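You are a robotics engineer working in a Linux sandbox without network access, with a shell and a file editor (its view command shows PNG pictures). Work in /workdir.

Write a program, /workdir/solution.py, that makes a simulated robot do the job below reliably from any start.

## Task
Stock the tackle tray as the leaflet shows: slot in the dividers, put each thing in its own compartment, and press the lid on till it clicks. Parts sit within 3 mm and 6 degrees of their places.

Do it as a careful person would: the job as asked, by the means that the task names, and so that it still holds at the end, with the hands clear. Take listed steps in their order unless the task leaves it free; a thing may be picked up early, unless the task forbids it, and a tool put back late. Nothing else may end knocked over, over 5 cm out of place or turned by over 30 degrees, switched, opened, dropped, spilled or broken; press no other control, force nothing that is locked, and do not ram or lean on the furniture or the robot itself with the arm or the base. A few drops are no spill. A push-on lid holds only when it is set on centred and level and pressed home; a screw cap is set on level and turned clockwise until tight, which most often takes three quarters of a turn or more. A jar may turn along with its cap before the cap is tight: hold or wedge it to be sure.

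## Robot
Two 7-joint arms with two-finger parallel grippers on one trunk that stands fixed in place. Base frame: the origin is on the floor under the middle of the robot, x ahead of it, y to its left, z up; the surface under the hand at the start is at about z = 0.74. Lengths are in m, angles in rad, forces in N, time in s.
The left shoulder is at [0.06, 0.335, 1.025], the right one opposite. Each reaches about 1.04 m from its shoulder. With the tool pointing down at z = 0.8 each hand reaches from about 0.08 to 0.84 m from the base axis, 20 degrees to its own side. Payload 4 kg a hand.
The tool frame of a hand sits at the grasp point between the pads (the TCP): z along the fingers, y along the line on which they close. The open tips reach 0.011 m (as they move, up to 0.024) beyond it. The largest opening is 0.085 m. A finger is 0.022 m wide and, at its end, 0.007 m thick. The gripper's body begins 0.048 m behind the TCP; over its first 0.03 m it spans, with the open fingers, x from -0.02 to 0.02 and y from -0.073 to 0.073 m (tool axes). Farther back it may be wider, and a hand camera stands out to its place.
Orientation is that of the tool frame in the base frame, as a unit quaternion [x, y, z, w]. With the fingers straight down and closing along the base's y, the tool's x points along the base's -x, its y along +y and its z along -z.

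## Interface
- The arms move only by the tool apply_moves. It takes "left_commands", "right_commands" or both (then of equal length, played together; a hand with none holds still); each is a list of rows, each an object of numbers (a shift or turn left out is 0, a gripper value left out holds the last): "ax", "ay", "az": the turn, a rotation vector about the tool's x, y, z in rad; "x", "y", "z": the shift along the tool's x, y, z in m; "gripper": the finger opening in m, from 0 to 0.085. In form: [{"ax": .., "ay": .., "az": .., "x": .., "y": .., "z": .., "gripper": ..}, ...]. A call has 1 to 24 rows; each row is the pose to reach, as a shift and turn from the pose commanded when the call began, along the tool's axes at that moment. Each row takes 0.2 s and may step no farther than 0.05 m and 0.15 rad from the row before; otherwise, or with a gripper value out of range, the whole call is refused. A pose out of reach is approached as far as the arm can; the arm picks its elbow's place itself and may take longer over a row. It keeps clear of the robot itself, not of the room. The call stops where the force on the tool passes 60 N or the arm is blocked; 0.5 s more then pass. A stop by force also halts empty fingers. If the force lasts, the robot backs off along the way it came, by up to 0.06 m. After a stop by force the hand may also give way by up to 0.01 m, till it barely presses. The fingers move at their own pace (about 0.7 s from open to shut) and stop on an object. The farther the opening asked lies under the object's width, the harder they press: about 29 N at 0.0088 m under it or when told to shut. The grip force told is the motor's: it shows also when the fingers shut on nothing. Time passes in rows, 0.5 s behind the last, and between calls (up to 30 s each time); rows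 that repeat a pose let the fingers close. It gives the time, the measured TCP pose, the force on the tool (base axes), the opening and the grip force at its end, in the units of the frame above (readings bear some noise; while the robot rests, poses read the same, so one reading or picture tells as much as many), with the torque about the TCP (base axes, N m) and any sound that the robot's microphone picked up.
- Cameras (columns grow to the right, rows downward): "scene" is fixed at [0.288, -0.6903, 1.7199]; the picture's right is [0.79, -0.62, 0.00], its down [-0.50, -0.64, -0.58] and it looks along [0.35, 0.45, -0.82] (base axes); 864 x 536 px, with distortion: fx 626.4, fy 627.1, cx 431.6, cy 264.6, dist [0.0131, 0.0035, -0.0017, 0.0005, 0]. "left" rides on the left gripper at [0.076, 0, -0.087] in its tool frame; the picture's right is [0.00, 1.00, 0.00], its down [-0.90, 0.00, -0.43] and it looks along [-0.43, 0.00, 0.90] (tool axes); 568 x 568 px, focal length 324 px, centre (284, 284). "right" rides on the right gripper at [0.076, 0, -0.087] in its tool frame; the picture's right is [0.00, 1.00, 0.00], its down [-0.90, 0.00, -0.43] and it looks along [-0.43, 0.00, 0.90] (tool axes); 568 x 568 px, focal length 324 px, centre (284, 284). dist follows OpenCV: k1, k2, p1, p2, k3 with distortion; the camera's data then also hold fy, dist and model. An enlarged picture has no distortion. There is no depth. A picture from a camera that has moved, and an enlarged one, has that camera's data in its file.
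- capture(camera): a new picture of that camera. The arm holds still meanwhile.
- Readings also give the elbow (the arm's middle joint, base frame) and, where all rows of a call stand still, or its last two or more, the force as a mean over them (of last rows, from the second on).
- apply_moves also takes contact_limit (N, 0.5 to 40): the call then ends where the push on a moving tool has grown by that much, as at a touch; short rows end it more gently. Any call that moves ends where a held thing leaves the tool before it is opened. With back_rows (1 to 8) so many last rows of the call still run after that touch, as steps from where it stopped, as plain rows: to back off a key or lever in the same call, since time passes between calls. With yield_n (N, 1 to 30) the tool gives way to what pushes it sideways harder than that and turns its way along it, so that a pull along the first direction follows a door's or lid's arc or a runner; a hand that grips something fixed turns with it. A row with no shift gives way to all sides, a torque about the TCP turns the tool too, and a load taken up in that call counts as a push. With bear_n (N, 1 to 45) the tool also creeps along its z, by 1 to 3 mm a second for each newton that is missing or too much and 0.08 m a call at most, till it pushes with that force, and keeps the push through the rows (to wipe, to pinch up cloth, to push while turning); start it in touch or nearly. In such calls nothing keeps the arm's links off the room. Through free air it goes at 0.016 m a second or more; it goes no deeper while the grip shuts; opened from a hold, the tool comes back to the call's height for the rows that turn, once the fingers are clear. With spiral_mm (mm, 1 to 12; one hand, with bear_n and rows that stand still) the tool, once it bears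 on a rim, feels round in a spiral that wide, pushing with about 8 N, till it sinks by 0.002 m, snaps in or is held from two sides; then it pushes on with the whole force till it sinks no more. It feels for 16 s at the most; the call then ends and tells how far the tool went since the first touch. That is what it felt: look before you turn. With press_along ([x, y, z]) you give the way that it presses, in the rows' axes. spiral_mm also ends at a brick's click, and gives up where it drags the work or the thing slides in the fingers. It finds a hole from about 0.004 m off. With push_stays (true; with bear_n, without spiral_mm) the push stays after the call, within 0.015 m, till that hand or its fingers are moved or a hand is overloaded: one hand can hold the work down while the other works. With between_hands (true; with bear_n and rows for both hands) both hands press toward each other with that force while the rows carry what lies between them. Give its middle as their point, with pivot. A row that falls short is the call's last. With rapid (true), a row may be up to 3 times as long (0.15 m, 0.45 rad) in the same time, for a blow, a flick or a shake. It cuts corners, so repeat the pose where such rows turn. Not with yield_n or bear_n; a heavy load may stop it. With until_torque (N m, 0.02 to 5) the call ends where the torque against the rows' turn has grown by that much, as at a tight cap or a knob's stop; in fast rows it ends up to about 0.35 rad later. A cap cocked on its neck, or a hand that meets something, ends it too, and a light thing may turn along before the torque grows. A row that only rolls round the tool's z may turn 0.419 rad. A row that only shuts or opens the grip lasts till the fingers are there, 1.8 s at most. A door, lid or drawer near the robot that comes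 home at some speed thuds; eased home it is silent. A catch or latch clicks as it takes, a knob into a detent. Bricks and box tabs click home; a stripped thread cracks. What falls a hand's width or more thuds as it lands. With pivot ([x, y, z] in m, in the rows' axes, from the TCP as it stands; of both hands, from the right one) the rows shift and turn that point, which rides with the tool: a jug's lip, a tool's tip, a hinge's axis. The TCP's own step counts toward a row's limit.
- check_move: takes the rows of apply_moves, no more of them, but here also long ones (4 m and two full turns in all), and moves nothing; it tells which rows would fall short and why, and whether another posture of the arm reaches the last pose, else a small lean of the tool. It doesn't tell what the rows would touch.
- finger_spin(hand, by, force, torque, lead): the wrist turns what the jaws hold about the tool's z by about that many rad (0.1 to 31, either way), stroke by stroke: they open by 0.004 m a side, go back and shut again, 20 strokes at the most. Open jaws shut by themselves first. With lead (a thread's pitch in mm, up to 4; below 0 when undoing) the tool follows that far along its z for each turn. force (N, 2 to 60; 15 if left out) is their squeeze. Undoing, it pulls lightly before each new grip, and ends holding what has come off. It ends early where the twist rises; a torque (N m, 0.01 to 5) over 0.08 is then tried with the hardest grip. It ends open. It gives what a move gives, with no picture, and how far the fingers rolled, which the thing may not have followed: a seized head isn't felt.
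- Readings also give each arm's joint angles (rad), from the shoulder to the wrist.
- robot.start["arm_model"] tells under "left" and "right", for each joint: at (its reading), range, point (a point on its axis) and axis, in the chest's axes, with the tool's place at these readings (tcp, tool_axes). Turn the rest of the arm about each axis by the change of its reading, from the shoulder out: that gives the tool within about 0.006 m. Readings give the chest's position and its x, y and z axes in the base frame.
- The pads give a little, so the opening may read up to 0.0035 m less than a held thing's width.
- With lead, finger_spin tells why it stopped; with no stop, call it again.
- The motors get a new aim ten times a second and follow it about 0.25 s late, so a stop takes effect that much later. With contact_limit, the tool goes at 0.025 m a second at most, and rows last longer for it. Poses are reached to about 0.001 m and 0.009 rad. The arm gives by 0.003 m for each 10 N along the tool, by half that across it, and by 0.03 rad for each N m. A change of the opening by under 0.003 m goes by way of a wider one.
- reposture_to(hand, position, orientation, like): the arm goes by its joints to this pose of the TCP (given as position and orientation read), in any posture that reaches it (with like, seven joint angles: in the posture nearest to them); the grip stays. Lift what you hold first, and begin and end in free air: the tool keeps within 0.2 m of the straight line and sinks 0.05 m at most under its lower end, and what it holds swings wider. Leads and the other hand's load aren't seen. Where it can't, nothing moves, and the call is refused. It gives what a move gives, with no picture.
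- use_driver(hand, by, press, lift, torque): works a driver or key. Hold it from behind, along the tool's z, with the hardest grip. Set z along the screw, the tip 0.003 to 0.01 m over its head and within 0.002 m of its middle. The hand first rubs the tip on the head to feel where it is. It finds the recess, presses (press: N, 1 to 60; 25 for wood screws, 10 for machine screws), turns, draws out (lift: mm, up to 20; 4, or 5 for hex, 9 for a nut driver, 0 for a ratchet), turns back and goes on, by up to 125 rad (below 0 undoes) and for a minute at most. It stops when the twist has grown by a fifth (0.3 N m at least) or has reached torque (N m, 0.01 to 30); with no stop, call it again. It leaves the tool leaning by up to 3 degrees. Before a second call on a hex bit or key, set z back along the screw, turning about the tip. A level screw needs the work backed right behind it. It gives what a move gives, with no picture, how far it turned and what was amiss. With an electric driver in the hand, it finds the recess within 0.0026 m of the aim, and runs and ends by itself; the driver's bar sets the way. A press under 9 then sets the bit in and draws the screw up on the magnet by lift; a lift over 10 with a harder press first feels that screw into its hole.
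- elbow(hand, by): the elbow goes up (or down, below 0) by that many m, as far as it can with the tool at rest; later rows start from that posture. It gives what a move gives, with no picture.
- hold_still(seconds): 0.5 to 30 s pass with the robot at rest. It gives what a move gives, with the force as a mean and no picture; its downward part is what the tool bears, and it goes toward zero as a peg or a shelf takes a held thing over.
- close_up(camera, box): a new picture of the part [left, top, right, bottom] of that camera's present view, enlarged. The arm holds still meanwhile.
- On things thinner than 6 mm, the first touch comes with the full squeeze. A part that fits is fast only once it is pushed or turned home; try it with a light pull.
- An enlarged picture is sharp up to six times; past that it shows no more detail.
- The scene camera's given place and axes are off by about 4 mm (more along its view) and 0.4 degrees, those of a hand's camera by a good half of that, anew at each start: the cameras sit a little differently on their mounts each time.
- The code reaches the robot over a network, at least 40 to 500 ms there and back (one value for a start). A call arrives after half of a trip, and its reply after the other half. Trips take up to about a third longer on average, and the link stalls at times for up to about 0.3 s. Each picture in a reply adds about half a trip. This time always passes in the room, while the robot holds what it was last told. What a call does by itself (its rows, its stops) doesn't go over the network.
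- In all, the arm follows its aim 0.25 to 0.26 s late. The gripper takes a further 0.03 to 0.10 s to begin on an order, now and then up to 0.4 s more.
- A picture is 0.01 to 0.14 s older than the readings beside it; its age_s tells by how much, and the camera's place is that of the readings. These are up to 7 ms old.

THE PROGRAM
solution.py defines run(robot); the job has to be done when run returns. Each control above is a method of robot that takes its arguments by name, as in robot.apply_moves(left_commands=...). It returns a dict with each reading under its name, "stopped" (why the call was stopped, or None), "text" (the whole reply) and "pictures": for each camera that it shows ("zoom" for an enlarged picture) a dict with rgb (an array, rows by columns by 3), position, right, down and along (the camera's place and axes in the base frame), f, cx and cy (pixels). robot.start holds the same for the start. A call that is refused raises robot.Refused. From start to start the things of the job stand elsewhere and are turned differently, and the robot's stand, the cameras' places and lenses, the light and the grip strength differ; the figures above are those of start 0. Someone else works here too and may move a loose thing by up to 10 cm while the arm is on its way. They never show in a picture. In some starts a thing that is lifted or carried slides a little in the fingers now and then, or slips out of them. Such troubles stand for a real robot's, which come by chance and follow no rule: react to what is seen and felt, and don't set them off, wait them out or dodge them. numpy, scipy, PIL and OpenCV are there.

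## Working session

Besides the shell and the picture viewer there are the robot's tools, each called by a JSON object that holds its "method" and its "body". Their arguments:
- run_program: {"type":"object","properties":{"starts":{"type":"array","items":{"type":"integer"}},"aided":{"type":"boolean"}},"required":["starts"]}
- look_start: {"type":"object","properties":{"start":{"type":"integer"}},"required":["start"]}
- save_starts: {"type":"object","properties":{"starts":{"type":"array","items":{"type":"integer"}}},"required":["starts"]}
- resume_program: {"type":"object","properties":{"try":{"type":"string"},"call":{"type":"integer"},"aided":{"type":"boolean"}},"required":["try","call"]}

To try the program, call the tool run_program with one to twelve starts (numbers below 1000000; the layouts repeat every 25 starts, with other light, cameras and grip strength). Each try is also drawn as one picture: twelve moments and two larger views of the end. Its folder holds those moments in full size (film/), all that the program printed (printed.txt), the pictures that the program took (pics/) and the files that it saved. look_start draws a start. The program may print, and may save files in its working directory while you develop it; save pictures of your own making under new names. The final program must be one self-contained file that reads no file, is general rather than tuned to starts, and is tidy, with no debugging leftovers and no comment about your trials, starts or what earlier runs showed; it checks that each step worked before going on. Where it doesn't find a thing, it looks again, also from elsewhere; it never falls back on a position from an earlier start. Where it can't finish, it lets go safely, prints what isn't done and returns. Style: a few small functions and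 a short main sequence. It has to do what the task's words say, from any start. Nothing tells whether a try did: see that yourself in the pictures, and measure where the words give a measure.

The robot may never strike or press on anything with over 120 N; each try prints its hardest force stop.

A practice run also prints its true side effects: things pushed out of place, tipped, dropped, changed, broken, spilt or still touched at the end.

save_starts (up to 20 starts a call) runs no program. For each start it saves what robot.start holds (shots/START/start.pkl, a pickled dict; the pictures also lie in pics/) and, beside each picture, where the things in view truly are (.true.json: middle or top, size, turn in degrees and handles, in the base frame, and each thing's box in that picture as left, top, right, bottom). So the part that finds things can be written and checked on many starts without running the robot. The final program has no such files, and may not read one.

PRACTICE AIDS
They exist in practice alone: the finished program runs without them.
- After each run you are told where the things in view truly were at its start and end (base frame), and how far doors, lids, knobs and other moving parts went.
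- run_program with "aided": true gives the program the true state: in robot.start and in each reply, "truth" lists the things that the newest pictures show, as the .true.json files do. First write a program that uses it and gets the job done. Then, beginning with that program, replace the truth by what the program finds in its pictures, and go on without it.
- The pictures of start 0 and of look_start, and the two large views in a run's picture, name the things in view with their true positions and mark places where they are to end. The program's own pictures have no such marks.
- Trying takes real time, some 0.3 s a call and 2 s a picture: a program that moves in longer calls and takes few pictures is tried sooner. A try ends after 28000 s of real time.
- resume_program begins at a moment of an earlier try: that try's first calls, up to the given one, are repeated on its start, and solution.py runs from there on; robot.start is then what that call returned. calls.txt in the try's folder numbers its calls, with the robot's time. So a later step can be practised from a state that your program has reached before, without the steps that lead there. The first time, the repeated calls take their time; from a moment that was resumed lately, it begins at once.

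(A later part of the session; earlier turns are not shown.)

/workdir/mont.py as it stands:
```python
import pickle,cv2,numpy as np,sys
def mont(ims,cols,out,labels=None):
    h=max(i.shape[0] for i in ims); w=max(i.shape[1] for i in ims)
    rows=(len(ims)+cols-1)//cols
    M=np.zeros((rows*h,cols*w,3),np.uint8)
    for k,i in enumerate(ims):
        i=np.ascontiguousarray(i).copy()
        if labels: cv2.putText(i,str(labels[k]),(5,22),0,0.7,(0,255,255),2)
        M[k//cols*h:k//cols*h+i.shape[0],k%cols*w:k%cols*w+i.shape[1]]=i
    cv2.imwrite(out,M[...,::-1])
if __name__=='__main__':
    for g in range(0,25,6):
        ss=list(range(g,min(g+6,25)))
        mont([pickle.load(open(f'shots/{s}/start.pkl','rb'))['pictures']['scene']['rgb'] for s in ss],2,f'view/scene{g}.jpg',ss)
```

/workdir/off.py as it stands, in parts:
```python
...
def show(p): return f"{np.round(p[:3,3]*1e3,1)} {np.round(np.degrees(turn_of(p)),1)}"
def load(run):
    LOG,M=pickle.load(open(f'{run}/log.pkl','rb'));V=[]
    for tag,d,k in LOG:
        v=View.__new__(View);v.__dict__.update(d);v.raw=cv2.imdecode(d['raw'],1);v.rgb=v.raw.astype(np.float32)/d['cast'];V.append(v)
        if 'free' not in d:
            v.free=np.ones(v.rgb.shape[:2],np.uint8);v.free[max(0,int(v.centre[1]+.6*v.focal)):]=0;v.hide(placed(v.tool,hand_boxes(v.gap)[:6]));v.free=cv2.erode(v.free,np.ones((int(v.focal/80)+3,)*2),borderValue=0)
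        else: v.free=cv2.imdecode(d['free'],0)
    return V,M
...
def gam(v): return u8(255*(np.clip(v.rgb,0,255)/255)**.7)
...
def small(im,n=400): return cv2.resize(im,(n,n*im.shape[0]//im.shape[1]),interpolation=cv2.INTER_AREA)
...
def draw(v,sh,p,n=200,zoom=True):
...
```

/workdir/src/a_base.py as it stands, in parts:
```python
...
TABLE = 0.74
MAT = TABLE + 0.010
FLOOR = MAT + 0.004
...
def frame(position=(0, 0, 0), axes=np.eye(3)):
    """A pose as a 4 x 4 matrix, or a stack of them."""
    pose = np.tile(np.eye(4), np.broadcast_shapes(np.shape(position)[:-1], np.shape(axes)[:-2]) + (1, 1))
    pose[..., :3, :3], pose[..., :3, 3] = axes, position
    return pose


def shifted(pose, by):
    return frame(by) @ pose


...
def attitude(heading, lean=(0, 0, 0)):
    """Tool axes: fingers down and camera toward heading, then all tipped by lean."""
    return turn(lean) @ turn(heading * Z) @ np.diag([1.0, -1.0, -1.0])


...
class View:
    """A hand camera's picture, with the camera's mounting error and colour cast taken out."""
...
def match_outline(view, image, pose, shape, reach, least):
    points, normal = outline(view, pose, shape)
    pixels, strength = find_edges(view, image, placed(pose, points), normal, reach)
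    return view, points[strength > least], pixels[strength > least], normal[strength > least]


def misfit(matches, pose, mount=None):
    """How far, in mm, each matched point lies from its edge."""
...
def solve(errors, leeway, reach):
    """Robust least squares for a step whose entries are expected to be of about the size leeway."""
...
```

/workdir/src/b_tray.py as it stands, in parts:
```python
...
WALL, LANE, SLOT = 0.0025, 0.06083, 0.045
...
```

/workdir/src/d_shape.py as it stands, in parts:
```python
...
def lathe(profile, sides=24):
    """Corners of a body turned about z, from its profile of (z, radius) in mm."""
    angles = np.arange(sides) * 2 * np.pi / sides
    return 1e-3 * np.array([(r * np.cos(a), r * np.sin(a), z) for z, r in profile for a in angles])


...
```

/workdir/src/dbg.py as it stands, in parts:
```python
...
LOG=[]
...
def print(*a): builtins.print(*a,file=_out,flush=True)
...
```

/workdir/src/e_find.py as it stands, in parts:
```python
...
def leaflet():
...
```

View /workdir/runs/014_start25/film.png

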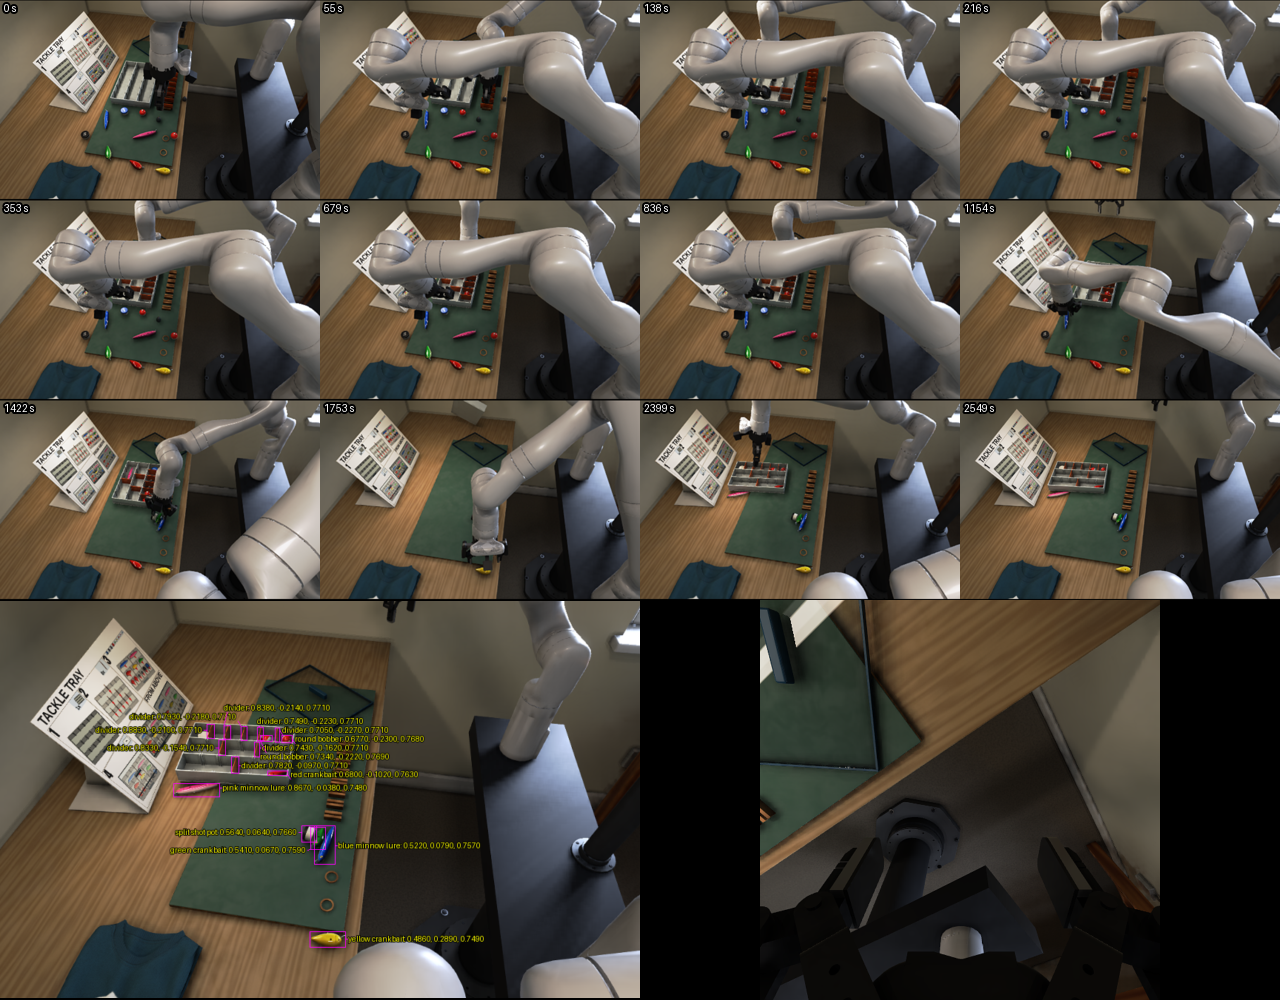

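```bash
cd /workdir && nproc; ls -la --time-style=full-iso runs/014_start25 runs/014_start36 runs/013_start16 runs/012_start16 runs/012_start26 runs/012_start27| grep -E "calls|solution|runs/"; ls runs/014_start25/pics | wc -l; ls runs/014_start36/pics | wc -l; grep -c -E "capture|close_up" runs/014_start*/calls.txt; sed -n '126,$p' runs/014_start25/out.txt | awk '/^[a-z]/{k=($0~/sinker/)} !k' | grep -v -E "^  plan" | cut -c1-150 | head -170
```

```text
2
runs/012_start16:
-rw-r--r--  1 agent agent     2972 1970-01-01 00:00:00.000000000 +0000 calls.txt
-rw-r--r--  1 agent agent    32504 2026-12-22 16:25:03.985322744 +0000 solution.py
runs/012_start26:
-rw-r--r--  1 agent agent     4337 1970-01-01 00:00:00.000000000 +0000 calls.txt
-rw-r--r--  1 agent agent    32504 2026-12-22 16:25:04.668398874 +0000 solution.py
runs/012_start27:
-rw-r--r--  1 agent agent     4334 1970-01-01 00:00:00.000000000 +0000 calls.txt
-rw-r--r--  1 agent agent    32504 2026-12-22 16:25:04.749639936 +0000 solution.py
runs/013_start16:
-rw-r--r--  1 agent agent     4483 1970-01-01 00:00:00.000000000 +0000 calls.txt
-rw-r--r--  1 agent agent    33092 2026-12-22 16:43:35.205370669 +0000 solution.py
runs/014_start25:
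-rw-r--r--  1 agent agent     29791 1970-01-01 00:00:00.000000000 +0000 calls.txt
-rw-r--r--  1 agent agent     69541 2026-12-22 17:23:20.616648415 +0000 solution.py
runs/014_start36:
-rw-r--r--  1 agent agent     45621 1970-01-01 00:00:00.000000000 +0000 calls.txt
-rw-r--r--  1 agent agent     69541 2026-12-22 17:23:19.872279426 +0000 solution.py
800
956
runs/014_start25/calls.txt:397
runs/014_start36/calls.txt:475
  inspect right [108, 109] [ 622.5 -110.2  757. ] [142.95   3.22  -3.68] tilt 143 moved [-0.    0.2   0.01] [0.6  0.88 0.57 0.78]
  error 3.1 142.9 [  -2.97    0.75   -7.02  109.31 -104.62  -38.55]
  move right 34.7 0.0245 pick [ 622. -114.  782.] [-93.   0.  17.] put [506.  64. 772.] [ 45.   0. -57.]
  track [110] [ 0.36 -0.12 -8.16 -0.15  0.08  0.06] [-0.53  0.38]
Trouble: the first sinker has moved. at [680.4 162.  994.5] [ 621.7 -122.7  822.3] t 640.1
swivel pot 1 t 867
  inspect right [148, 149] [705.4  53.1 761.4] [   3.92   -3.41 -108.87] tilt 4 moved [2.18 3.91 2.72] [0.58 1.07 0.86 0.92]
  move right 1.2 0.0475 pick [702.  52. 787.] [ 40.  -3. -11.] put [ 623. -241.  791.] [-90.   0.  -8.]
  track [150] [ 0.68 -0.63  0.06 -0.68 -0.04  0.1 ] [0.79 0.96]
  took 32.5 [ 0.02 -0.    0.16  1.09 -4.53 -1.13] [-0.3  0.3 -0.3]
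  track [152, 153] [-0.03 -0.12  0.01 -1.95 -0.92 -0.86] [0.66 0.65 0.48 0.62]
  laid True [-0.25 -0.43 -2.28] [ 0.4 -0.3  0. ] [0.03, -0.04, 0.01] 32.5 []
swivel pot 2 t 914
  inspect right [154, 155] [ 621.6 -242.   765.7] [ -0.19   4.79 157.06] tilt 3 moved [-2.02 -0.13  0.69] [0.87 1.   0.84 1.1 ]
  error 2.9 3.4 [ 0.23  2.89  0.69  2.47  2.66 66.73]
  move right 11.9 0.037500000000000006 pick [ 620. -236.  803.] [111.   0.  23.] put [ 625. -247.  803.] [-90.  -2.  20.]
  track [156] [-0.46 -0.49 -0.05 -0.7   0.03 -0.01] [0.18 0.69]
Trouble: the fingers met something. at [679.7 162.3 994. ] [ 618.  -232.2  815.8] t 930.1
swivel pot 3 t 930
  inspect right [158, 159] [ 621.9 -242.1  765.9] [ -2.84  -2.26 -51.98] tilt 4 moved [ 0.32 -0.01  0.17] [0.85 1.09 0.87 1.03]
  error 2.7 3.5 [   0.25    2.7     0.86   -4.57    0.54 -142.27]
  move right 9.8 0.037500000000000006 pick [ 620. -239.  804.] [102.  -3.  11.] put [ 625. -244.  803.] [-90.  -3.   8.]
  track [160] [ 0.51 -0.12 -0.1   0.28  0.02 -0.59] [0.44 0.69]
Trouble: the fingers took no proper hold. at [679.3 162.9 994.6] [ 620.1 -237.7  810.7] t 965.3
swivel pot 4 t 965
  inspect right [162, 163] [ 620.4 -242.   765.5] [ -3.49  -1.24 -41.58] tilt 4 moved [-1.47  0.07 -0.37] [0.85 1.11 0.88 1.02]
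  error 2.8 3.6 [   0.09    2.77    0.49   -4.11    1.96 -131.66]
  move right 11.8 0.037500000000000006 pick [ 619. -236.  803.] [-76.   0. -23.] put [ 623. -238.  803.] [-90.   1. -19.]
  track [164] [-0.5  -0.19  0.21  0.03 -0.01  0.23] [0.76 1.01]
Trouble: the fingers met something. at [679.  162.6 993.7] [ 618.2 -231.8  816.4] t 993.6
swivel pot 5 t 994
  inspect right [166, 167] [ 618.7 -241.9  764.8] [ -2.68   1.43 141.49] tilt 2 moved [-1.74  0.04 -0.73] [0.86 1.07 0.87 1.05]
  error 2.6 2.3 [ 0.13  2.57 -0.24 -0.71  2.3  51.88]
pink minnow 1 t 1015
  inspect left [168, 169] [589.1 156.5 759.3] [   1.46   -0.6  -152.48] tilt 1 moved [-3.24  1.02  8.94] [0.89 1.04 0.81 1.08]
  move right 1.2 0.033 pick [583. 152. 777.] [28.  3. -6.] put [ 742. -191.  780.] [-90.   4.  -5.]
  track [170] [-0.04  0.38 -0.03  0.04 -0.16 -0.16] [0.8  1.02]
  took 17.9 [-0.47 -0.34 -0.1   0.87 -5.    2.54] [ 1.7 -0.4  1. ]
  track [172, 173] [ 0.29  0.65 -1.13 -0.26  1.64  0.04] [0.74 0.61 0.27 0.38]
  laid False [ 0.19 -0.22  0.89] [-0.2  0.5  0.6] [-0.02, -0.01, 0.02] 17.9 []
pink minnow 2 t 1064
  inspect right [174, 175] [ 741.5 -197.4  761.9] [ 1.6  -3.09 88.92] tilt 3 moved [-0.89  0.51 -0.25] [0.82 1.   0.82 0.96]
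  error 1.6 3.2 [ 0.94  1.25 -0.25 -0.94 -3.   -0.69]
first bobber 1 t 1072
  inspect left [176, 177] [467.1 144.1 763.6] [  -0.11    0.09 -127.18] tilt 0 moved [-0.06  1.1   3.93] [1.   1.16 1.03 1.12]
  move right 0.6 0.043000000000000003 pick [467. 144. 780.] [33.  0.  0.] put [622. -18. 784.] [-90.  -0.  -0.]
  track [178] [0.45 0.11 0.03 0.12 0.18 0.01] [0.91 1.01]
  took 27.6 [ 0.09  0.73 -0.45  5.54 -4.61  0.91] [-0.1 -0.5  1.2]
  track [180, 181] [ 0.62 -0.07  0.48  0.26 -0.33  0.06] [0.73 0.68 0.64 0.48]
  laid False [ 0.11  0.66 -0.17] [-1.1 -0.7  0.6] [0.01, 0.03, 0.02] 27.6 []
first bobber 2 t 1125
  inspect right [182, 183] [621.9 -16.6 768.4] [  1.09  -2.25 104.67] tilt 2 moved [-0.42  1.21  0.11] [0.95 1.07 0.99 1.07]
  error 1.4 2.2 [ 1.4   0.03  0.11 -0.71 -2.05 14.94]
blue minnow 1 t 1134
  inspect left [184, 185] [772.7 106.5 759.2] [  0.79  -0.97 -75.66] tilt 1 moved [ 1.52 -1.32  6.88] [0.73 1.05 0.87 1.  ]
  move left 4.9 0.033 pick [772. 103. 778.] [-76.   6. -11.] put [554.  79. 777.] [ 90.   3. -11.]
  track [186] [ 1.06 -0.43 -0.63 -0.11 -0.41  0.35] [0.8  1.05]
  took 18.5 [ 0.47 -0.54  0.4  -0.86 -0.14  3.32] [0.  0.6 0.6]
Trouble: what was held slipped out. at [554.   78.9 796.4] [ 679.4 -423.   995.9] t 1167.2
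blue minnow 2 t 1167
  inspect left [188, 189] [798.6 103.8 762.7] [46.8  51.77 75.63] tilt 64 moved [25.9  -2.76  3.45] [-0.43  0.41 -0.46  0.21]
Trouble: the blue minnow is not where it was. at [755.8 109.1 859.9] [ 679.3 -422.7  996.2] t 1190.5
split shot pot 1 t 1190
  inspect left [191, 192] [835.  196.4 751.3] [  0.19  -0.18 -62.24] tilt 0 moved [ 0.67  0.96 -5.45] [0.67 0.98 0.78 1.03]
  move left 3.0 0.0475 pick [831. 197. 777.] [-15.   0. -17.] put [550.  84. 787.] [-30.   0. -17.]
  track [193] [-0.37 -0.06 -1.39 -0.67  0.97 -0.13] [0.79 1.04]
  took 32.8 [ 0.47  0.43 -0.46 -4.91 -3.91  8.07] [1.1 0.1 0. ]
  staged False [ 0.32 -1.22 18.59] [0.1 0.2 0.7] 32.8 []
split shot pot 2 t 1234
  inspect right [194, 195] [556.   85.7 768.3] [-82.39  77.45 -71.95] tilt 102 moved [  2.47   4.37 -10.8 ] [0.11 0.83 0.15 0.81]
Trouble: the split shot pot is not where it was. at [419.1 569.2 977.9] [556.   80.  863.3] t 1248.2
green crankbait 1 t 1248
  inspect left [197, 198] [714.1 261.6 759.3] [ -2.63  -1.13 112.17] tilt 2 moved [ 0.13 -0.97  4.75] [0.74 1.06 0.71 1.06]
  move left 3.3 0.04 pick [712. 267. 774.] [-68.   0.   0.] put [554.  82. 773.] [-90.  -3.   0.]
  track [199] [-0.53  0.02  0.02  0.05 -0.12  0.08] [0.7  1.04]
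  took 25.8 [-0.19 -0.79 -0.7   1.66 -1.12 -0.18] [ 0.  -0.3  0. ]
  staged False [ 2.05 -3.18 33.14] [-0.3 -0.4  1.2] 25.8 []
green crankbait 2 t 1284
  inspect right [200, 201] [544.6  66.5 760.3] [-2.48 -1.41 79.14] tilt 3 moved [-10.31  -5.81 -31.33] [0.74 1.03 0.49 0.97]
  move right 0.8 0.04 pick [545.  73. 775.] [-101.    3.    0.] put [ 682. -215.  778.] [-90.   0.   0.]
  track [202] [-0.4   0.14 -0.3   0.11 -0.06  0.34] [0.53 0.87]
Trouble: the fingers met something. at [419.9 570.2 979.3] [543.9  72.9 804.2] t 1311.4
green crankbait 3 t 1311
  inspect right [204, 205] [544.9  66.9 760.5] [-0.25  1.19 80.31] tilt 1 moved [0.26 0.32 0.24] [0.45 0.97 0.74 1.01]
  move right 0.7 0.04 pick [546.  73. 775.] [-100.    0.    0.] put [ 681. -215.  777.] [-90.   1.   1.]
  track [206] [ 0.11  0.45 -0.09  0.21  0.19  0.23] [0.54 0.85]
Trouble: the fingers met something. at [419.9 570.2 979.3] [546.   72.1 805.3] t 1335.4
green crankbait 4 t 1335
  inspect right [208, 209] [545.4  66.4 761.6] [-118.32  -97.14   35.11] tilt 146 moved [ 0.51 -0.45  1.03] [0.54 0.91 0.76 1.  ]
  move right 38.8 0.04 pick [544.  63. 777.] [-100.    3.   40.] put [546.  71. 776.] [ 60.  -9. -57.]
  track [210] [ 0.46  0.54  0.23 -0.25  0.19  0.1 ] [0.13 0.82]
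Trouble: the fingers met something. at [419.9 570.2 979.3] [541.7  53.1 790.4] t 1360.7
green crankbait 5 t 1361
  inspect right [212, 213] [546.5  66.  762.8] [-114.37  -91.59   34.01] tilt 141 moved [ 1.15 -0.42  1.27] [0.55 0.96 0.75 0.96]
  move left 40.2 0.04 pick [551.  84. 774.] [-102.   -3.  -57.] put [560.  91. 796.] [45. -9. 46.]
  track [214] [-0.82 -0.68  0.69  0.11 -0.26 -1.18] [0.55 0.8 ]
Trouble: the fingers met something. at [554.9 104.2 787. ] [ 680.2 -423.   995.8] t 1396.3
green crankbait 6 t 1396
  inspect right [216, 217] [543.3  65.7 761.7] [-4.05 -3.95 78.28] tilt 5 moved [-3.21 -0.28 -1.15] [0.48 0.95 0.56 0.83]
  move right 0.8 0.04 pick [543.  72. 776.] [-102.    6.    0.] put [ 682. -215.  778.] [-90.   1.  -0.]
  track [218] [-0.65 -0.19 -0.22 -0.2  -0.11  0.09] [0.48 0.82]
Trouble: the fingers met something. at [417.8 570.3 979.1] [540.5  72.3 803.5] t 1426.5
green crankbait 7 t 1426
  inspect right [220, 221] [543.9  66.8 760.3] [-136.59 -114.4    13.45] tilt 171 moved [ 0.57  1.09 -1.4 ] [0.39 0.92 0.63 0.82]
  move left 45.3 0.04 pick [543.  64. 777.] [-100.    3.   40.] put [547.  71. 776.] [ 60.  -3. -57.]
  track [222] [-0.01  0.48  0.25  0.8   0.55 -0.03] [0.09 0.8 ]
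Trouble: the fingers met something. at [540.8  52.  791.5] [ 679.4 -425.1  991.1] t 1457.8
green crankbait 8 t 1458
  inspect right [224, 225] [542.5  65.5 759.6] [ -0.84 -12.61  83.52] tilt 12 moved [-1.37 -1.29 -0.69] [0.55 0.92 0.67 0.93]
  move right 1.4 0.04 pick [542.  70. 776.] [-96.   3.   6.] put [ 684. -214.  778.] [-90.  -5.  -2.]
  track [226] [ 0.21 -0.39 -0.43 -0.07 -0.05  0.06] [0.53 0.89]
Trouble: the fingers met something. at [421.5 571.8 978. ] [541.2  67.8 802. ] t 1489.0
green crankbait 9 t 1489
  inspect right [228, 229] [543.3  65.2 760.3] [ -6.82 -15.3   80.46] tilt 15 moved [ 0.83 -0.34  0.71] [0.57 0.99 0.64 0.92]
  move right 2.0 0.04 pick [542.  71. 777.] [-98.   9.   0.] put [ 684. -213.  779.] [-90.  -5.  -6.]
  track [230] [-0.34  0.24 -0.58 -0.11  0.01  0.82] [0.54 0.92]
Trouble: the fingers met something. at [421.5 571.8 978. ] [538.7  71.7 802. ] t 1512.8
green crankbait 10 t 1513
  inspect right [232, 233] [543.4  65.3 759.3] [ -7.36 -18.45  80.17] tilt 18 moved [ 0.05  0.17 -0.96] [0.57 0.96 0.64 0.96]
  move right 3.0 0.04 pick [542.  70. 778.] [-98.   9.   6.] put [ 685. -213.  781.] [-90.  -8.  -2.]
  track [234] [ 0.16  0.05 -1.06 -0.1   0.02  1.47] [0.51 0.9 ]
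Trouble: the fingers met something. at [421.5 571.8 978. ] [538.   68.3 800.3] t 1536.6
green crankbait 11 t 1537
  inspect right [236, 237] [543.7  65.4 760.1] [-122.72 -109.43   11.24] tilt 163 moved [0.32 0.02 0.75] [0.46 1.01 0.68 0.92]
  move left 51.2 0.04 pick [545.  82. 776.] [83. -3. 46.] put [556.  94. 793.] [-105.    6.  -57.]
  track [238] [ 0.5   1.15  0.47  0.64 -0.49  0.1 ] [0.01 0.7 ]
Trouble: the fingers met something. at [546.5  97.6 791.1] [ 678.3 -422.3  995.6] t 1566.5
green crankbait 12 t 1566
  inspect right [240, 241] [543.5  65.5 758.4] [ -5.86 -14.29  80.85] tilt 14 moved [-0.2   0.11 -1.72] [0.56 0.94 0.6  0.84]
  move right 2.3 0.04 pick [542.  72. 777.] [-98.   9.   0.] put [ 684. -213.  781.] [-90.  -4.  -6.]
  track [242] [ 0.5  -0.46 -1.01 -0.25 -0.26  0.84] [0.56 0.94]
Trouble: the fingers met something. at [423.1 569.4 982.9] [538.9  71.8 801.8] t 1593.8
red crankbait 1 t 1594
  inspect left [244, 245] [595.2 287.2 749.3] [  1.21  -0.85 154.91] tilt 1 moved [-0.47 -0.13 -0.07] [0.76 1.07 0.56 1.05]
  move left 5.6 0.04 pick [591. 292. 770.] [-25.  -9.   0.] put [614.  62. 780.] [-90.  -9.   0.]
  track [246] [-0.25 -0.29  0.27 -0.18 -0.71  0.34] [0.63 1.02]
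  took 24.0 [ 0.53 -0.17 -2.19  1.93 -2.29  4.84] [-0.4 -1.3  3.1]
  staged False [-0.47 -0.28  2.55] [0.5 0.6 0.8] 24.0 []
red crankbait 2 t 1633
  inspect right [247, 248] [610.2  55.7 760.1] [-0.63 -0.9  91.33] tilt 1 moved [-0.4  -0.27  0.74] [0.52 1.11 0.59 1.08]
  move right 0.8 0.04 pick [610.  62. 774.] [-89.   0.   0.] put [683. -35. 777.] [-90.  -1.  -0.]
  track [249] [ 0.13  0.14 -0.09 -0.05 -0.46  0.06] [0.59 1.01]
  took 25.7 [-0.18 -0.17  0.08  2.83  0.03  3.48] [ 0.  -0.8  1.2]
  track [251, 252] [ 0.28  0.44 -0.45  0.17  0.98  0.49] [0.6  0.73 0.47 0.57]
  laid False [ 0.42 -0.58 17.03] [-1.   0.  -1.4] [0.02, -0.01, 0.05] 25.8 []
red crankbait 3 t 1682
  inspect right [253, 254] [690.7 -28.9 762.3] [-57.76  78.68 -83.75] tilt 86 moved [ 8.24 11.69 -0.71] [ 0.65  0.8  -0.33  0.5 ]
Trouble: the red crankbait is not where it was. at [679.8 163.3 994.9] [682.  -46.1 858. ] t 1691.7
yellow crankbait 1 t 1692
  inspect left [265, 266] [488.8 292.9 763.1] [   1.9    -2.17 -177.31] tilt 2 moved [ 0.84 -0.55 14.08] [0.36 0.94 0.47 1.07]
  move left 4.5 0.04 pick [484. 293. 777.] [ 3. -3.  6.] put [611.  60. 773.] [-90.   0.   6.]
  track [267] [-0.39 -1.38 -2.07 -0.02 -0.15 -0.52] [0.36 0.99]
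Trouble: the fingers took no proper hold. at [485.6 293.6 782.1] [ 696.7 -598.9  981.4] t 1764.2
yellow crankbait 2 t 1764
Trouble: what was held slipped out. at [485.7 292.6 809.9] [ 696.7 -598.9  981.4] t 1765.2
yellow crankbait 3 t 1765
Trouble: the right camera's views of the tray disagree. at [419.3 570.5 976.7] [ 736.9 -216.9  883.8] t 1790.4
yellow crankbait 4 t 1790
  inspect left [284, 285] [483.7 286.8 762.3] [-19.85 161.04 -21.83] tilt 158 moved [-5.09 -6.13 -0.77] [-0.07  0.62  0.31  0.83]
Trouble: the yellow crankbait is not where it was. at [486.7 296.1 856.9] [ 726.5 -399.9  982. ] t 1839.6
blue minnow 3 t 1840
  leaflet 0.19200000000000006 0.22200000000000006 [287, 288, 289, 290, 291, 292, 293, 294]
  sighted blue minnow 0.84 [521.2  89.2 751.5] [-15.57 -13.2   83.61]
  sighted red crankbait 0.7 [ 696.9 -100.1  749.8] [-142.39  -48.32   -6.65]
  sighted split shot pot 0.53 [788.  -38.9 759.2] [  0.32 -28.85 162.28]
  sighted yellow crankbait 0.66 [484.7 291.5 750.7] [   2.79    1.08 -168.67]
red crankbait 4 t 1879
  inspect right [295, 296] [ 690.7 -108.1  752.7] [-75.53  47.83 -83.15] tilt 80 moved [-6.11 -7.99  2.87] [-0.28  0.43  0.3   0.6 ]
Trouble: the red crankbait is not where it was. at [754.6 201.2 982.4] [696.2 -97.  861.9] t 1906.2
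split shot pot 3 t 1906
```

```bash
cd /workdir && grep -E "BLOCK|Troub" runs/014_start36/out.txt | head -3; sed -n '53,$p' runs/014_start36/out.txt | awk '/^[a-z]/{k=($0~/sinker [3-9]|sinker 1[0-9]/)} !k' | grep -v -E "^  plan|^  track \[[0-9]+\] " | sed -e 's/  */ /g' -e 's/moved \[[^]]*\]//' | cut -c1-130 | head -120
```

```text
Trouble: the green crankbait is not where it was. at [680.1 162.9 993.1] [ 683.5 -222.7  860.7] t 504.5
Trouble: the tray is not where it was. at [690.  164.5 994.9] [ 624.8 -191.2  845.6] t 554.5
Trouble: the tray is not where it was. at [690.3 172.2 992.5] [ 628.6 -187.7  844.9] t 618.7
second bobber 1 t 349
 inspect right [62, 63] [439.3 -13.5 754.6] [-60.72 -49.5 88.81] tilt 69  [0.83 1.07 0.89 1.08]
 move left 4.7 0.043000000000000003 pick [426. -13. 764.] [ 1. -3. -57.] put [623. -55. 784.] [89. -1. 12.]
 took 28.9 [ 0.03 1.7 -1.95 1.21 4.02 -2.69] [ 0.4 -0.3 -0.1]
 track [66, 67] [-0.09 0.69 -0.72 0.03 -0.45 0.26] [0.79 0.71 0.61 0.54]
 laid False [-0. -0.55 -0.55] [0.2 0.1 0.6] [-0.01, 0.02, -0.02] 28.9 []
second bobber 2 t 424
 inspect right [68, 69] [624. -58.8 768.3] [ 0.34 0.02 -115.84] tilt 0  [0.99 1.09 1.01 1.1 ]
 error 1.0 0.3 [ -0.35 -0.94 -0.07 -0.3 0.26 154.74]
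green crankbait 1 t 438
 inspect right [70, 71] [517.1 87.3 759.5] [-1.57 -0.92 9.04] tilt 2  [0.64 1.05 0.68 0.99]
 move right 0.7 0.04 pick [523. 88. 774.] [-171. 0. 0.] put [ 683. -210. 777.] [-91. -2. -1.]
 took 25.4 [ 0.96 -0.05 -0.01 -5.98 -0.47 3.83] [ 0.8 -0.6 1.5]
 track [74, 75] [ 0.11 0.27 -0.01 -0.18 1.84 0.59] [0.62 0.74 0.41 0.42]
 laid False [-0.05 1.6 22.12] [ 0.3 -0.4 0.7] [-0.04, 0.1, -0.01] 25.6 []
green crankbait 2 t 495
 inspect right [76, 77] [ 691.8 -209.3 768.7] [ 6.71 -110.81 81.66] tilt 97  [0.1 0.81 0.34 0.69]
Trouble: the green crankbait is not where it was. at [680.1 162.9 993.1] [ 683.5 -222.7 860.7] t 504.5
split shot pot 1 t 504
 inspect right [79, 80] [588.3 109.7 761.8] [ 4.7 -4.07 149.69] tilt 5  [0.58 0.83 0.42 0.97]
 move right 0.7 0.0475 pick [590. 108. 788.] [124. 0. -6.] put [ 626. -192. 791.] [-90. 0. -1.]
 took 32.5 [-0.05 0.71 -0.39 -1.04 -4.2 -3.63] [ 0.2 -0.5 2.3]
Trouble: the tray is not where it was. at [690. 164.5 994.9] [ 624.8 -191.2 845.6] t 554.5
split shot pot 2 t 554
 inspect right [84, 85] [588.9 110. 758.9] [ 3.17 8.56 -100.6 ] tilt 8  [0.54 0.82 0.4 1.02]
 move right 0.7 0.0475 pick [590. 107. 785.] [109. 0. -6.] put [ 628. -187. 791.] [-90. 0. 2.]
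 took 32.9 [ 1.06 -0.1 0.15 -0.68 -3.95 2.64] [0.3 0.4 0.6]
Trouble: the tray is not where it was. at [690.3 172.2 992.5] [ 628.6 -187.7 844.9] t 618.7
split shot pot 3 t 619
 inspect right [89, 90] [590.2 109.3 759.6] [ 9.3 2.58 -4.99] tilt 10  [0.5 0.8 0.42 1.01]
 move right 0.8 0.0475 pick [591. 105. 785.] [103. 0. -11.] put [ 628. -177. 791.] [-90. 0. -2.]
 took 32.7 [-0.3 0.6 -0.54 4.55 -1.3 -0.68] [ 0. -0.5 0. ]
Trouble: the tray is not where it was. at [689.9 183.1 993.5] [ 627.5 -177.6 845.1] t 681.7
split shot pot 4 t 682
 inspect right [94, 95] [589.4 110.4 760.7] [ 2.97 1.58 -60.58] tilt 3  [0.41 0.82 0.41 0.98]
 move right 0.7 0.0475 pick [590. 109. 787.] [28. 3. 0.] put [ 628. -176. 791.] [-90. 0. 2.]
 took 32.5 [ 0.49 -1.43 -0.53 2.87 -5.35 5.58] [-0.5 -0.4 1.3]
 track [98, 99] [ 0.19 -1.11 0.1 -1.73 -1.06 -0.14] [0.37 0.64 0.28 0.67]
 laid False [ 1.42 -1.41 2.22] [-0.1 -0.6 0.9] [-0.02, -0.03, 0.01] 32.5 []
split shot pot 5 t 749
 inspect right [100, 101] [ 630.3 -176.4 770.2] [ 3.75 -24.64 -137.85] tilt 19  [0.13 0.84 0.47 0.87]
Trouble: the split shot pot is not where it was. at [688.4 192.2 994. ] [ 628.5 -177.9 859.8] t 759.0
first sinker 1 t 759
 inspect left [103, 104] [771.7 57.1 762.6] [ 0.81 -0.51 -142.16] tilt 1  [0.94 0.84 0.89 0.85]
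 move left 6.5 0.0345 pick [771. 64. 778.] [-88. 3. -29.] put [560. 108. 776.] [-30. 0. -29.]
 took 19.9 [-0.45 -0.06 -1.13 5.49 4.22 7.69] [ 0.3 -0.1 -0.1]
 staged False [ 1.09 -2.04 3.46] [0.8 0.9 0. ] 19.9 []
first sinker 2 t 804
 inspect right [106, 107] [568.3 101.7 762.2] [ -0.58 -0.51 -90.89] tilt 1  [0.76 0.86 0.8 0.83]
 move left 4.9 0.0345 pick [568. 102. 775.] [-79. 0. 0.] put [567. 104. 773.] [-30. 0. 0.]
 took 20.4 [-0.2 -0.76 1.01 -0.27 2.82 5.36] [ 0.1 -0.3 0.5]
 staged False [0.93 0.05 1.03] [0.5 0. 0.4] 20.4 []
second sinker 1 t 1284
 inspect left [139, 140] [646. 142.2 761.9] [ -1.43 -2.3 179.57] tilt 2  [0.88 0.74 0.91 0.88]
 move right 1.3 0.0345 pick [644. 140. 776.] [ 58. 0. -11.] put [ 627. -122. 778.] [-90. 0. -10.]
 took 20.7 [-0.89 0.52 -0.46 -1.71 -1.82 -2.1 ] [ 0.2 0.2 -0.3]
 track [143, 144] [ 0.46 1.44 -1.8 0.24 0.1 -0.71] [0.69 0.73 0.56 0.32]
 laid False [ 0.88 -0.31 4.4 ] [-1. 0.5 0.8] [0.01, -0.02, 0.06] 20.7 []
second sinker 2 t 1338
 inspect right [145, 146] [ 629.3 -123.9 755.4] [129. -23.16 12.74] tilt 130  [0.69 0.71 0.67 0.65]
Trouble: the tray is not where it was. at [689.9 193.8 994.3] [ 628.9 -128.6 860.4] t 1347.2
yellow crankbait 1 t 1580
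 inspect left [178, 179] [711.1 171.3 759.6] [ 0.05 -2.31 -83.69] tilt 2  [0.77 1.07 0.84 1.09]
 move left 3.5 0.04 pick [712. 165. 774.] [-84. 0. 0.] put [508. 65. 773.] [90. 0. 0.]
 took 25.6 [-0.7 -0.21 -0.14 -2.82 -0.15 2.02] [-0.4 0.1 -0.1]
 staged False [ 0.83 -0.15 0.72] [-0.3 0.3 0. ] 25.6 []
yellow crankbait 2 t 1630
 inspect right [181, 182] [507.3 61.1 761.3] [-12.32 -12.3 88.47] tilt 16  [0.69 1.05 0.69 1.11]
 move right 1.6 0.04 pick [505. 67. 779.] [-91. 11. 0.] put [689. -96. 780.] [-90. -4. -0.]
 took 25.2 [ 1.47 0.37 -0.67 8.34 -0.11 1.24] [-0.2 -0.4 -0.6]
 track [185, 186] [ 3.03 1.99 -2.91 0.88 -0.49 0.56] [0.62 0.72 0.43 0.49]
 laid False [-0.03 -0.73 37.87] [0. 0.5 1.7] [0.03, 0.02, -0.01] 25.2 []
yellow crankbait 3 t 1681
 inspect right [187, 188] [ 674.6 -137.3 763.6] [-115.19 -113.8 36.68] tilt 151  [0.8 0.93 0.54 0.93]
 error 35.1 152.1 [ -32.78 12.65 0.6 -151.74 0.59 10.9 ]
blue minnow 1 t 1690
 inspect left [189, 190] [828.9 116.4 753.9] [ 55.03 -4.68 -29.21] tilt 55  [0.47 1. 0.73 1.06]
 move left 16.8 0.023 pick [826. 112. 773.] [-42. 26. -17.] put [502. 58. 778.] [ 75. -14. -34.]
 took 16.3 [ 1.22 -0.75 -0.5 2.09 -3.79 -1.68] [0.2 0.2 2. ]
 staged False [-0.51 0.98 4.75] [ 0.6 -0.6 1.2] 16.3 []
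blue minnow 2 t 1735
 inspect right [192, 193] [510.7 64.8 759.3] [30.37 25.58 73.44] tilt 37  [0.76 1.07 0.68 0.94]
 move right 10.0 0.033 pick [516. 70. 779.] [77. 14. 0.] put [502. 65. 777.] [ 90. -20. -0.]
 took 16.9 [ 0.07 0.01 -0.22 0.57 5.77 -5.07] [0. 0.8 0.4]
 staged False [-0.12 0.65 1.46] [ 0.3 -0.6 0.8] 16.9 []
blue minnow 3 t 1772
 inspect right [195, 196] [509.1 59.4 758.8] [ 1.25 0.51 89.26] tilt 1  [0.7 1.06 0.63 1.05]
 move right 3.1 0.033 pick [508. 62. 778.] [-91. 6. 11.] put [747. -34. 782.] [-90. 7. 11.]
 took 18.4 [-1.05 0.63 1.02 2.9 -0.49 3.88] [ 0.1 -1.1 2.1]
 track [199, 200] [ 0.99 0.72 -0.41 -0.17 0.49 1.39] [0.58 0.73 0.38 0.47]
 laid False [-0.45 0.58 36.18] [ 0.2 -0.7 0.6] [0.03, -0.03, 0.01] 18.4 []
blue minnow 4 t 1815
 inspect right [201, 202] [743.7 -60.9 759.3] [ 43.87 -45.47 -68.79] tilt 59  [0.55 0.78 0.58 0.88]
 error 21.8 168.1 [ -21.29 4.88 -2.86 -1.73 -83.21 -146.1 ]
 move right 31.7 0.023 pick [743. -68. 783.] [-50. 9. 0.] put [503. 68. 780.] [120. -9. 17.]
Trouble: the fingers met something. at [686.2 184. 995.5] [741.5 -69.3 796.1] t 1838.4
blue minnow 5 t 1838
 inspect right [205, 206] [743.3 -67.4 763.2] [ 83.58 101.08 56.29] tilt 121  [0.63 0.9 0.69 0.9 ]
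 error 29.6 121.3 [-29.5 2.79 0.99 120.72 10.43 4.76]
 move left 52.1 0.027 pick [741. -54. 786.] [-50. -14. -23.] put [501. 72. 780.] [-60. 9. -34.]
Trouble: the fingers met something. at [740. -50.8 799.3] [ 687.4 -404.4 993.9] t 1875.4
blue minnow 6 t 1875
 inspect right [209, 210] [739.2 -68.6 762.8] [ 85.07 105.76 59.93] tilt 123  [0.55 0.92 0.7 0.88]
 error 32.2 124.1 [-31.9 4.32 0.56 123.11 11.84 10.74]
 move left 53.9 0.027 pick [737. -55. 787.] [-46. -20. -23.] put [501. 74. 780.] [-60. 6. -40.]
Trouble: the fingers met something. at [737.5 -50.4 798.1] [ 676.4 -405.6 993.9] t 1912.7
blue minnow 7 t 1913
 inspect right [213, 214] [736.3 -69.3 763. ] [ 80.34 107.28 58.17] tilt 123  [0.59 0.91 0.7 0.84]
 error 33.4 123.1 [-32.7 6.7 0.84 121.86 15.76 7.92]
 move left 56.6 0.023 pick [735. -55. 787.] [-44. -26. -23.] put [501. 74. 780.] [-60. 6. -40.]
Trouble: the fingers met something. at [734.4 -47.9 801.6] [ 676.7 -404.5 992.6] t 1952.3
blue minnow 8 t 1952
 inspect right [217, 218] [735. -71.6 762.8] [ 78.98 107.11 63.82] tilt 120  [0.57 0.93 0.68 0.72]
 error 35.2 121.0 [-34.27 8.06 0.65 119.33 15.81 12.14]
swivel pot 1 t 1976
 inspect left [219, 220] [749.1 248.1 761.1] [ 4.75 1.26 -126.39] tilt 4  [0.78 0.95 0.75 1.11]
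 move left 3.1 0.0475 pick [747. 247. 787.] [42. 0. -6.] put [508. 65. 788.] [-30. 0. 0.]
 took 32.5 [-0.11 -1.06 -0.9 -2.94 -2.6 2.47] [ 0.9 0. -0.1]
 staged False [ 0.23 -0.35 1.79] [ 0.4 0.6 -0.5] 32.5 []
swivel pot 2 t 2013
```

```bash
cd /workdir && cat >> off.py <<'E'
TH={t.name:t for t in leaflet()}
def note(*a):pass
def att(p): return f"{np.round(p[:3,3]*1e3)} {np.round(Rotation.from_matrix(p[:3,:3]@attitude(0)).as_euler('ZXY',degrees=True))}"
class Lazy:
    def __init__(s,run):
        run=glob.glob(f'/workdir/runs/{run}*')[0] if '/' not in run else run
        s.LOG,s.N=pickle.load(open(f'{run}/log.pkl','rb'))
    def __getitem__(s,k):
        d=s.LOG[k][1];v=View.__new__(View);v.__dict__.update(d);v.raw=cv2.imdecode(d['raw'],1);v.rgb=v.raw.astype(np.float32)/d['cast'];v.free=cv2.imdecode(d['free'],0);return v
    def note(s,k): return next((n for n in s.N if k in n[2]),None)
E
cat > vw.py <<'E'
# usage: vw.py size cols run k k k [run k k]   (k with 'f' suffix = full frame)
from off import *
n,cols=int(sys.argv[1]),int(sys.argv[2]);ims=[];lab=[]
for a in sys.argv[3:]:
    if '_' in a: V=Lazy(a);continue
    k=int(a.rstrip('f'));N=V.note(k);lab.append(a)
    ims.append(draw(V[k],TH[N[1]].shape,N[3],n,zoom='f' not in a) if N else small(gam(V[k]),n))
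mont(ims,cols,'view/a.jpg',lab)
E
python vw.py 300 5 014_start25 68f 69f 66f 67f 70f 154f 155f 152f 153f 251f 252f 208f 209f 265f 266f
```

```text
(no output)
```

View /workdir/view/a.jpg

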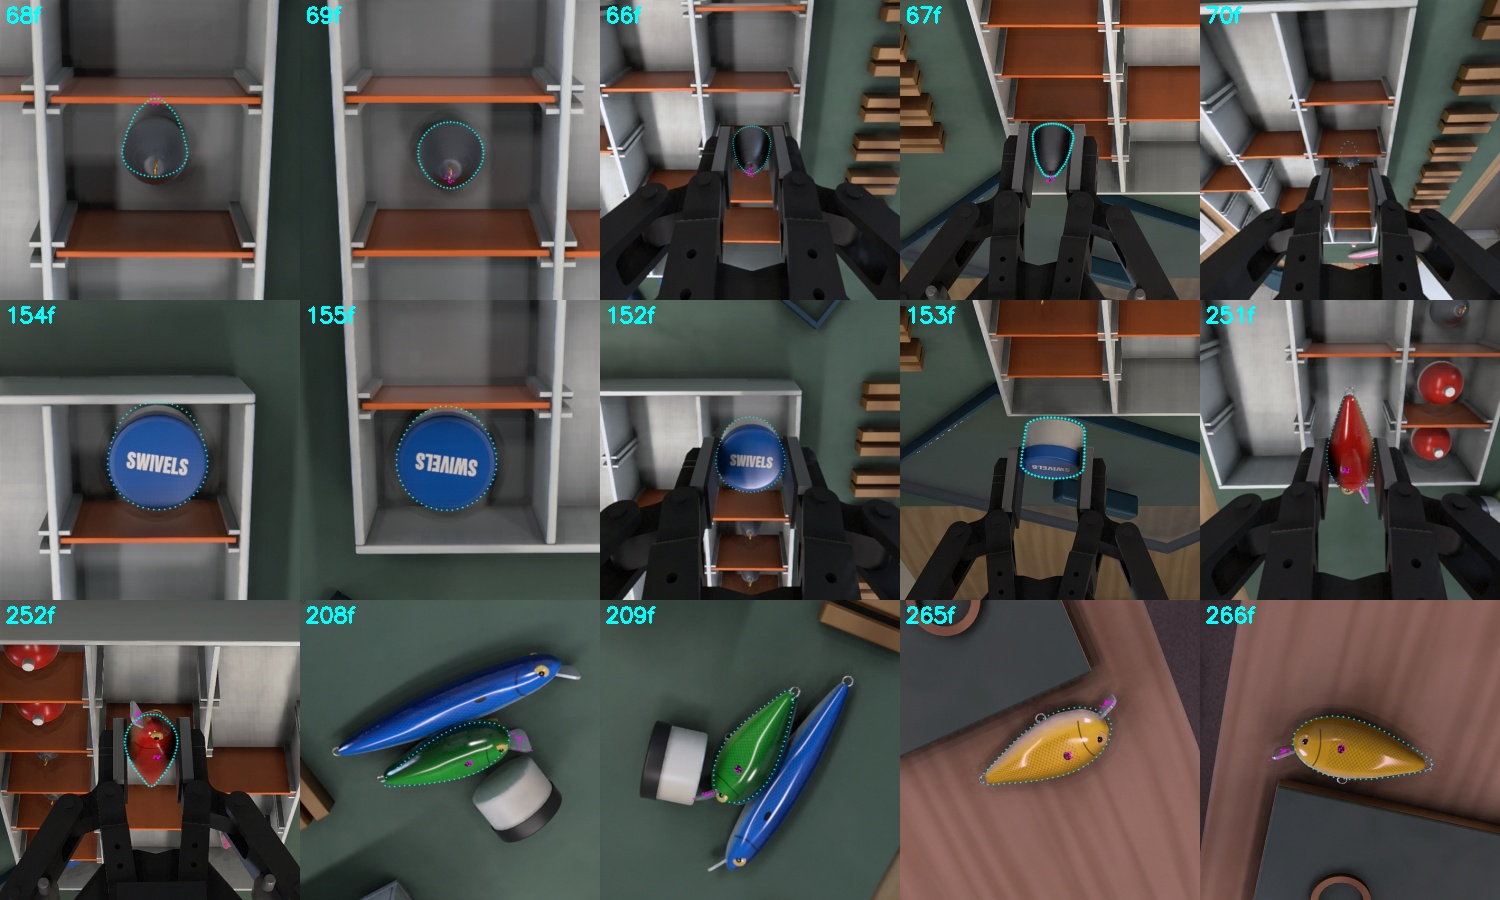

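```bash
cd /workdir
python vw.py 250 6 014_start36 181 182 79 80 100f 101f 192 193 145 146 98 99 014_start25 148 149 191 192 247 248
```

```text
(no output)
```

View /workdir/view/a.jpg

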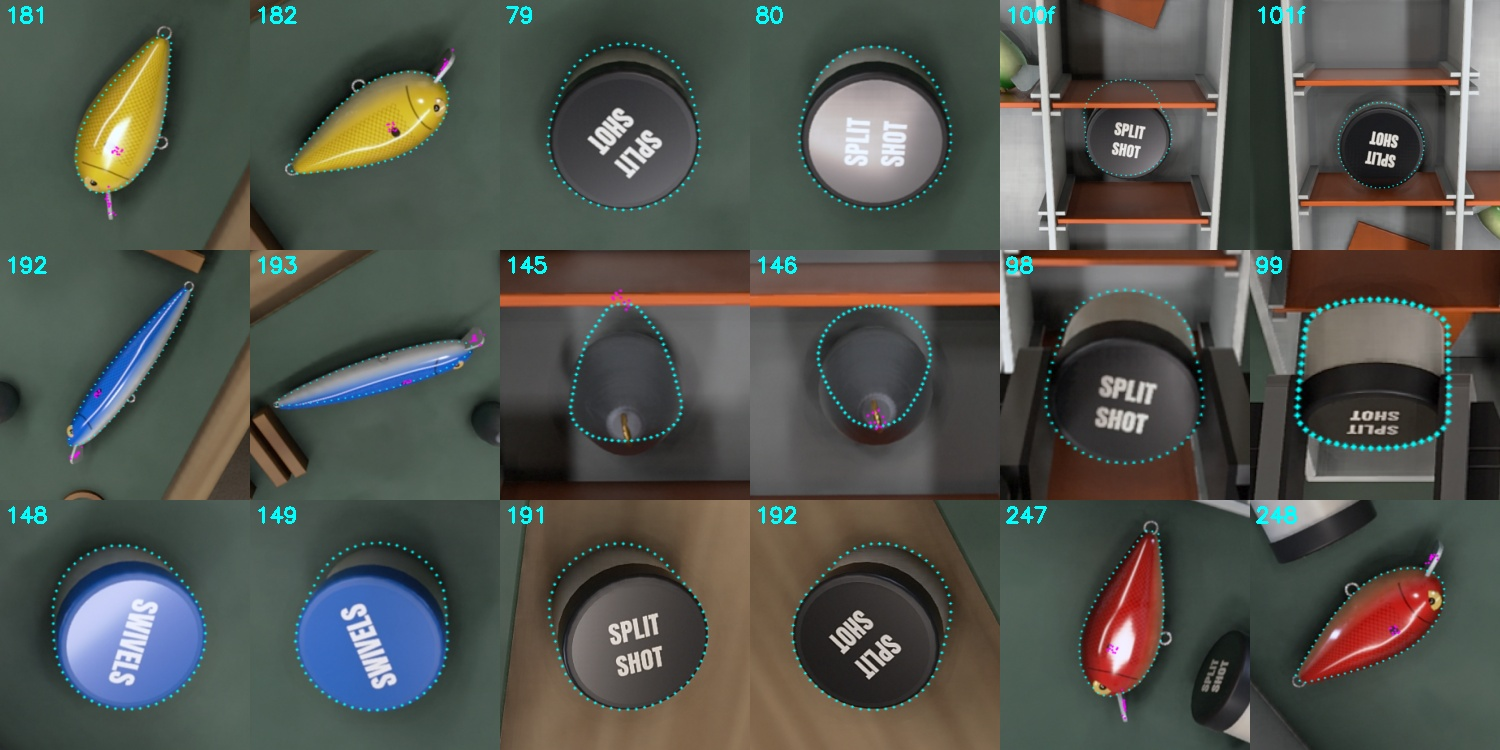

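```bash
cd /workdir && ls src && cat > t7.py <<'E'
from off import *
# fit pot dimensions on views where it stands upright at known height
A,B=Lazy('014_start25'),Lazy('014_start36')
cases=[(A,148,149,MAT,'blue'),(A,191,192,TABLE,'lead'),(B,79,80,MAT,'lead'),(B,219,220,MAT,'blue'),(A,154,155,FLOOR,'blue')]
ims=[]
for V,a,b,z,col in cases:
    p=V.note(a)[3];views=[V[a],V[b]]
    def m(v,p,reach,sh): return match_outline(v,v.rgb,p,sh,reach,3)
    q=frame([p[0,3],p[1,3],z]);r,lo,hi=.0163,.0145,.021
    for reach in (.001,.001,.0005,.0005):
        cap=lambda r,lo,hi:lathe([(lo*1e3,r*1e3),(hi*1e3,r*1e3)],64)
        M=[m(v,q,reach,cap(r,lo,hi)) for v in views]
        def err(s):
            MM=[(v,np.c_[P[:,:2]*(r+s[2])/r,lo+s[3]+(P[:,2]-lo)/(hi-lo)*(hi+s[4]-lo-s[3])],px,n) for v,P,px,n in M]
            return misfit(MM,shifted(q,(s[0],s[1],0)))
        s=solve(err,[.002]*5,reach);q=shifted(q,(s[0],s[1],0));r+=s[2];lo+=s[3];hi+=s[4]
    print(a,show(q),r*1e3,lo*1e3,hi*1e3)
for k in (208,209):
    v=A[k];ims.append(gam(v))
mont(ims,2,'view/a.jpg')
E
python t7.py
```

```text
a_base.py
b_tray.py
c_div.py
d_shape.py
dbg.py
e_find.py
f_move.py
g_lid.py
h_main.py
x_collect.py
x_div.py
x_fing.py
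x_full.py
148 [704.9  53.2 750. ] [0. 0. 0.] 16.463135053008646 15.652802807205473 21.860852894255153
191 [835.1 196.3 740. ] [0. 0. 0.] 16.344696565535607 14.573743624186456 21.504423192737566
79 [588.6 109.1 750. ] [0. 0. 0.] 16.320170510045667 16.455857949894273 19.990891048452383
219 [748.8 247.9 750. ] [0. 0. 0.] 16.480147151282537 14.870126715203817 21.151349593750158
154 [ 621.6 -241.9  754. ] [0. 0. 0.] 16.503187836795775 16.098031177060445 21.535223188871015
```

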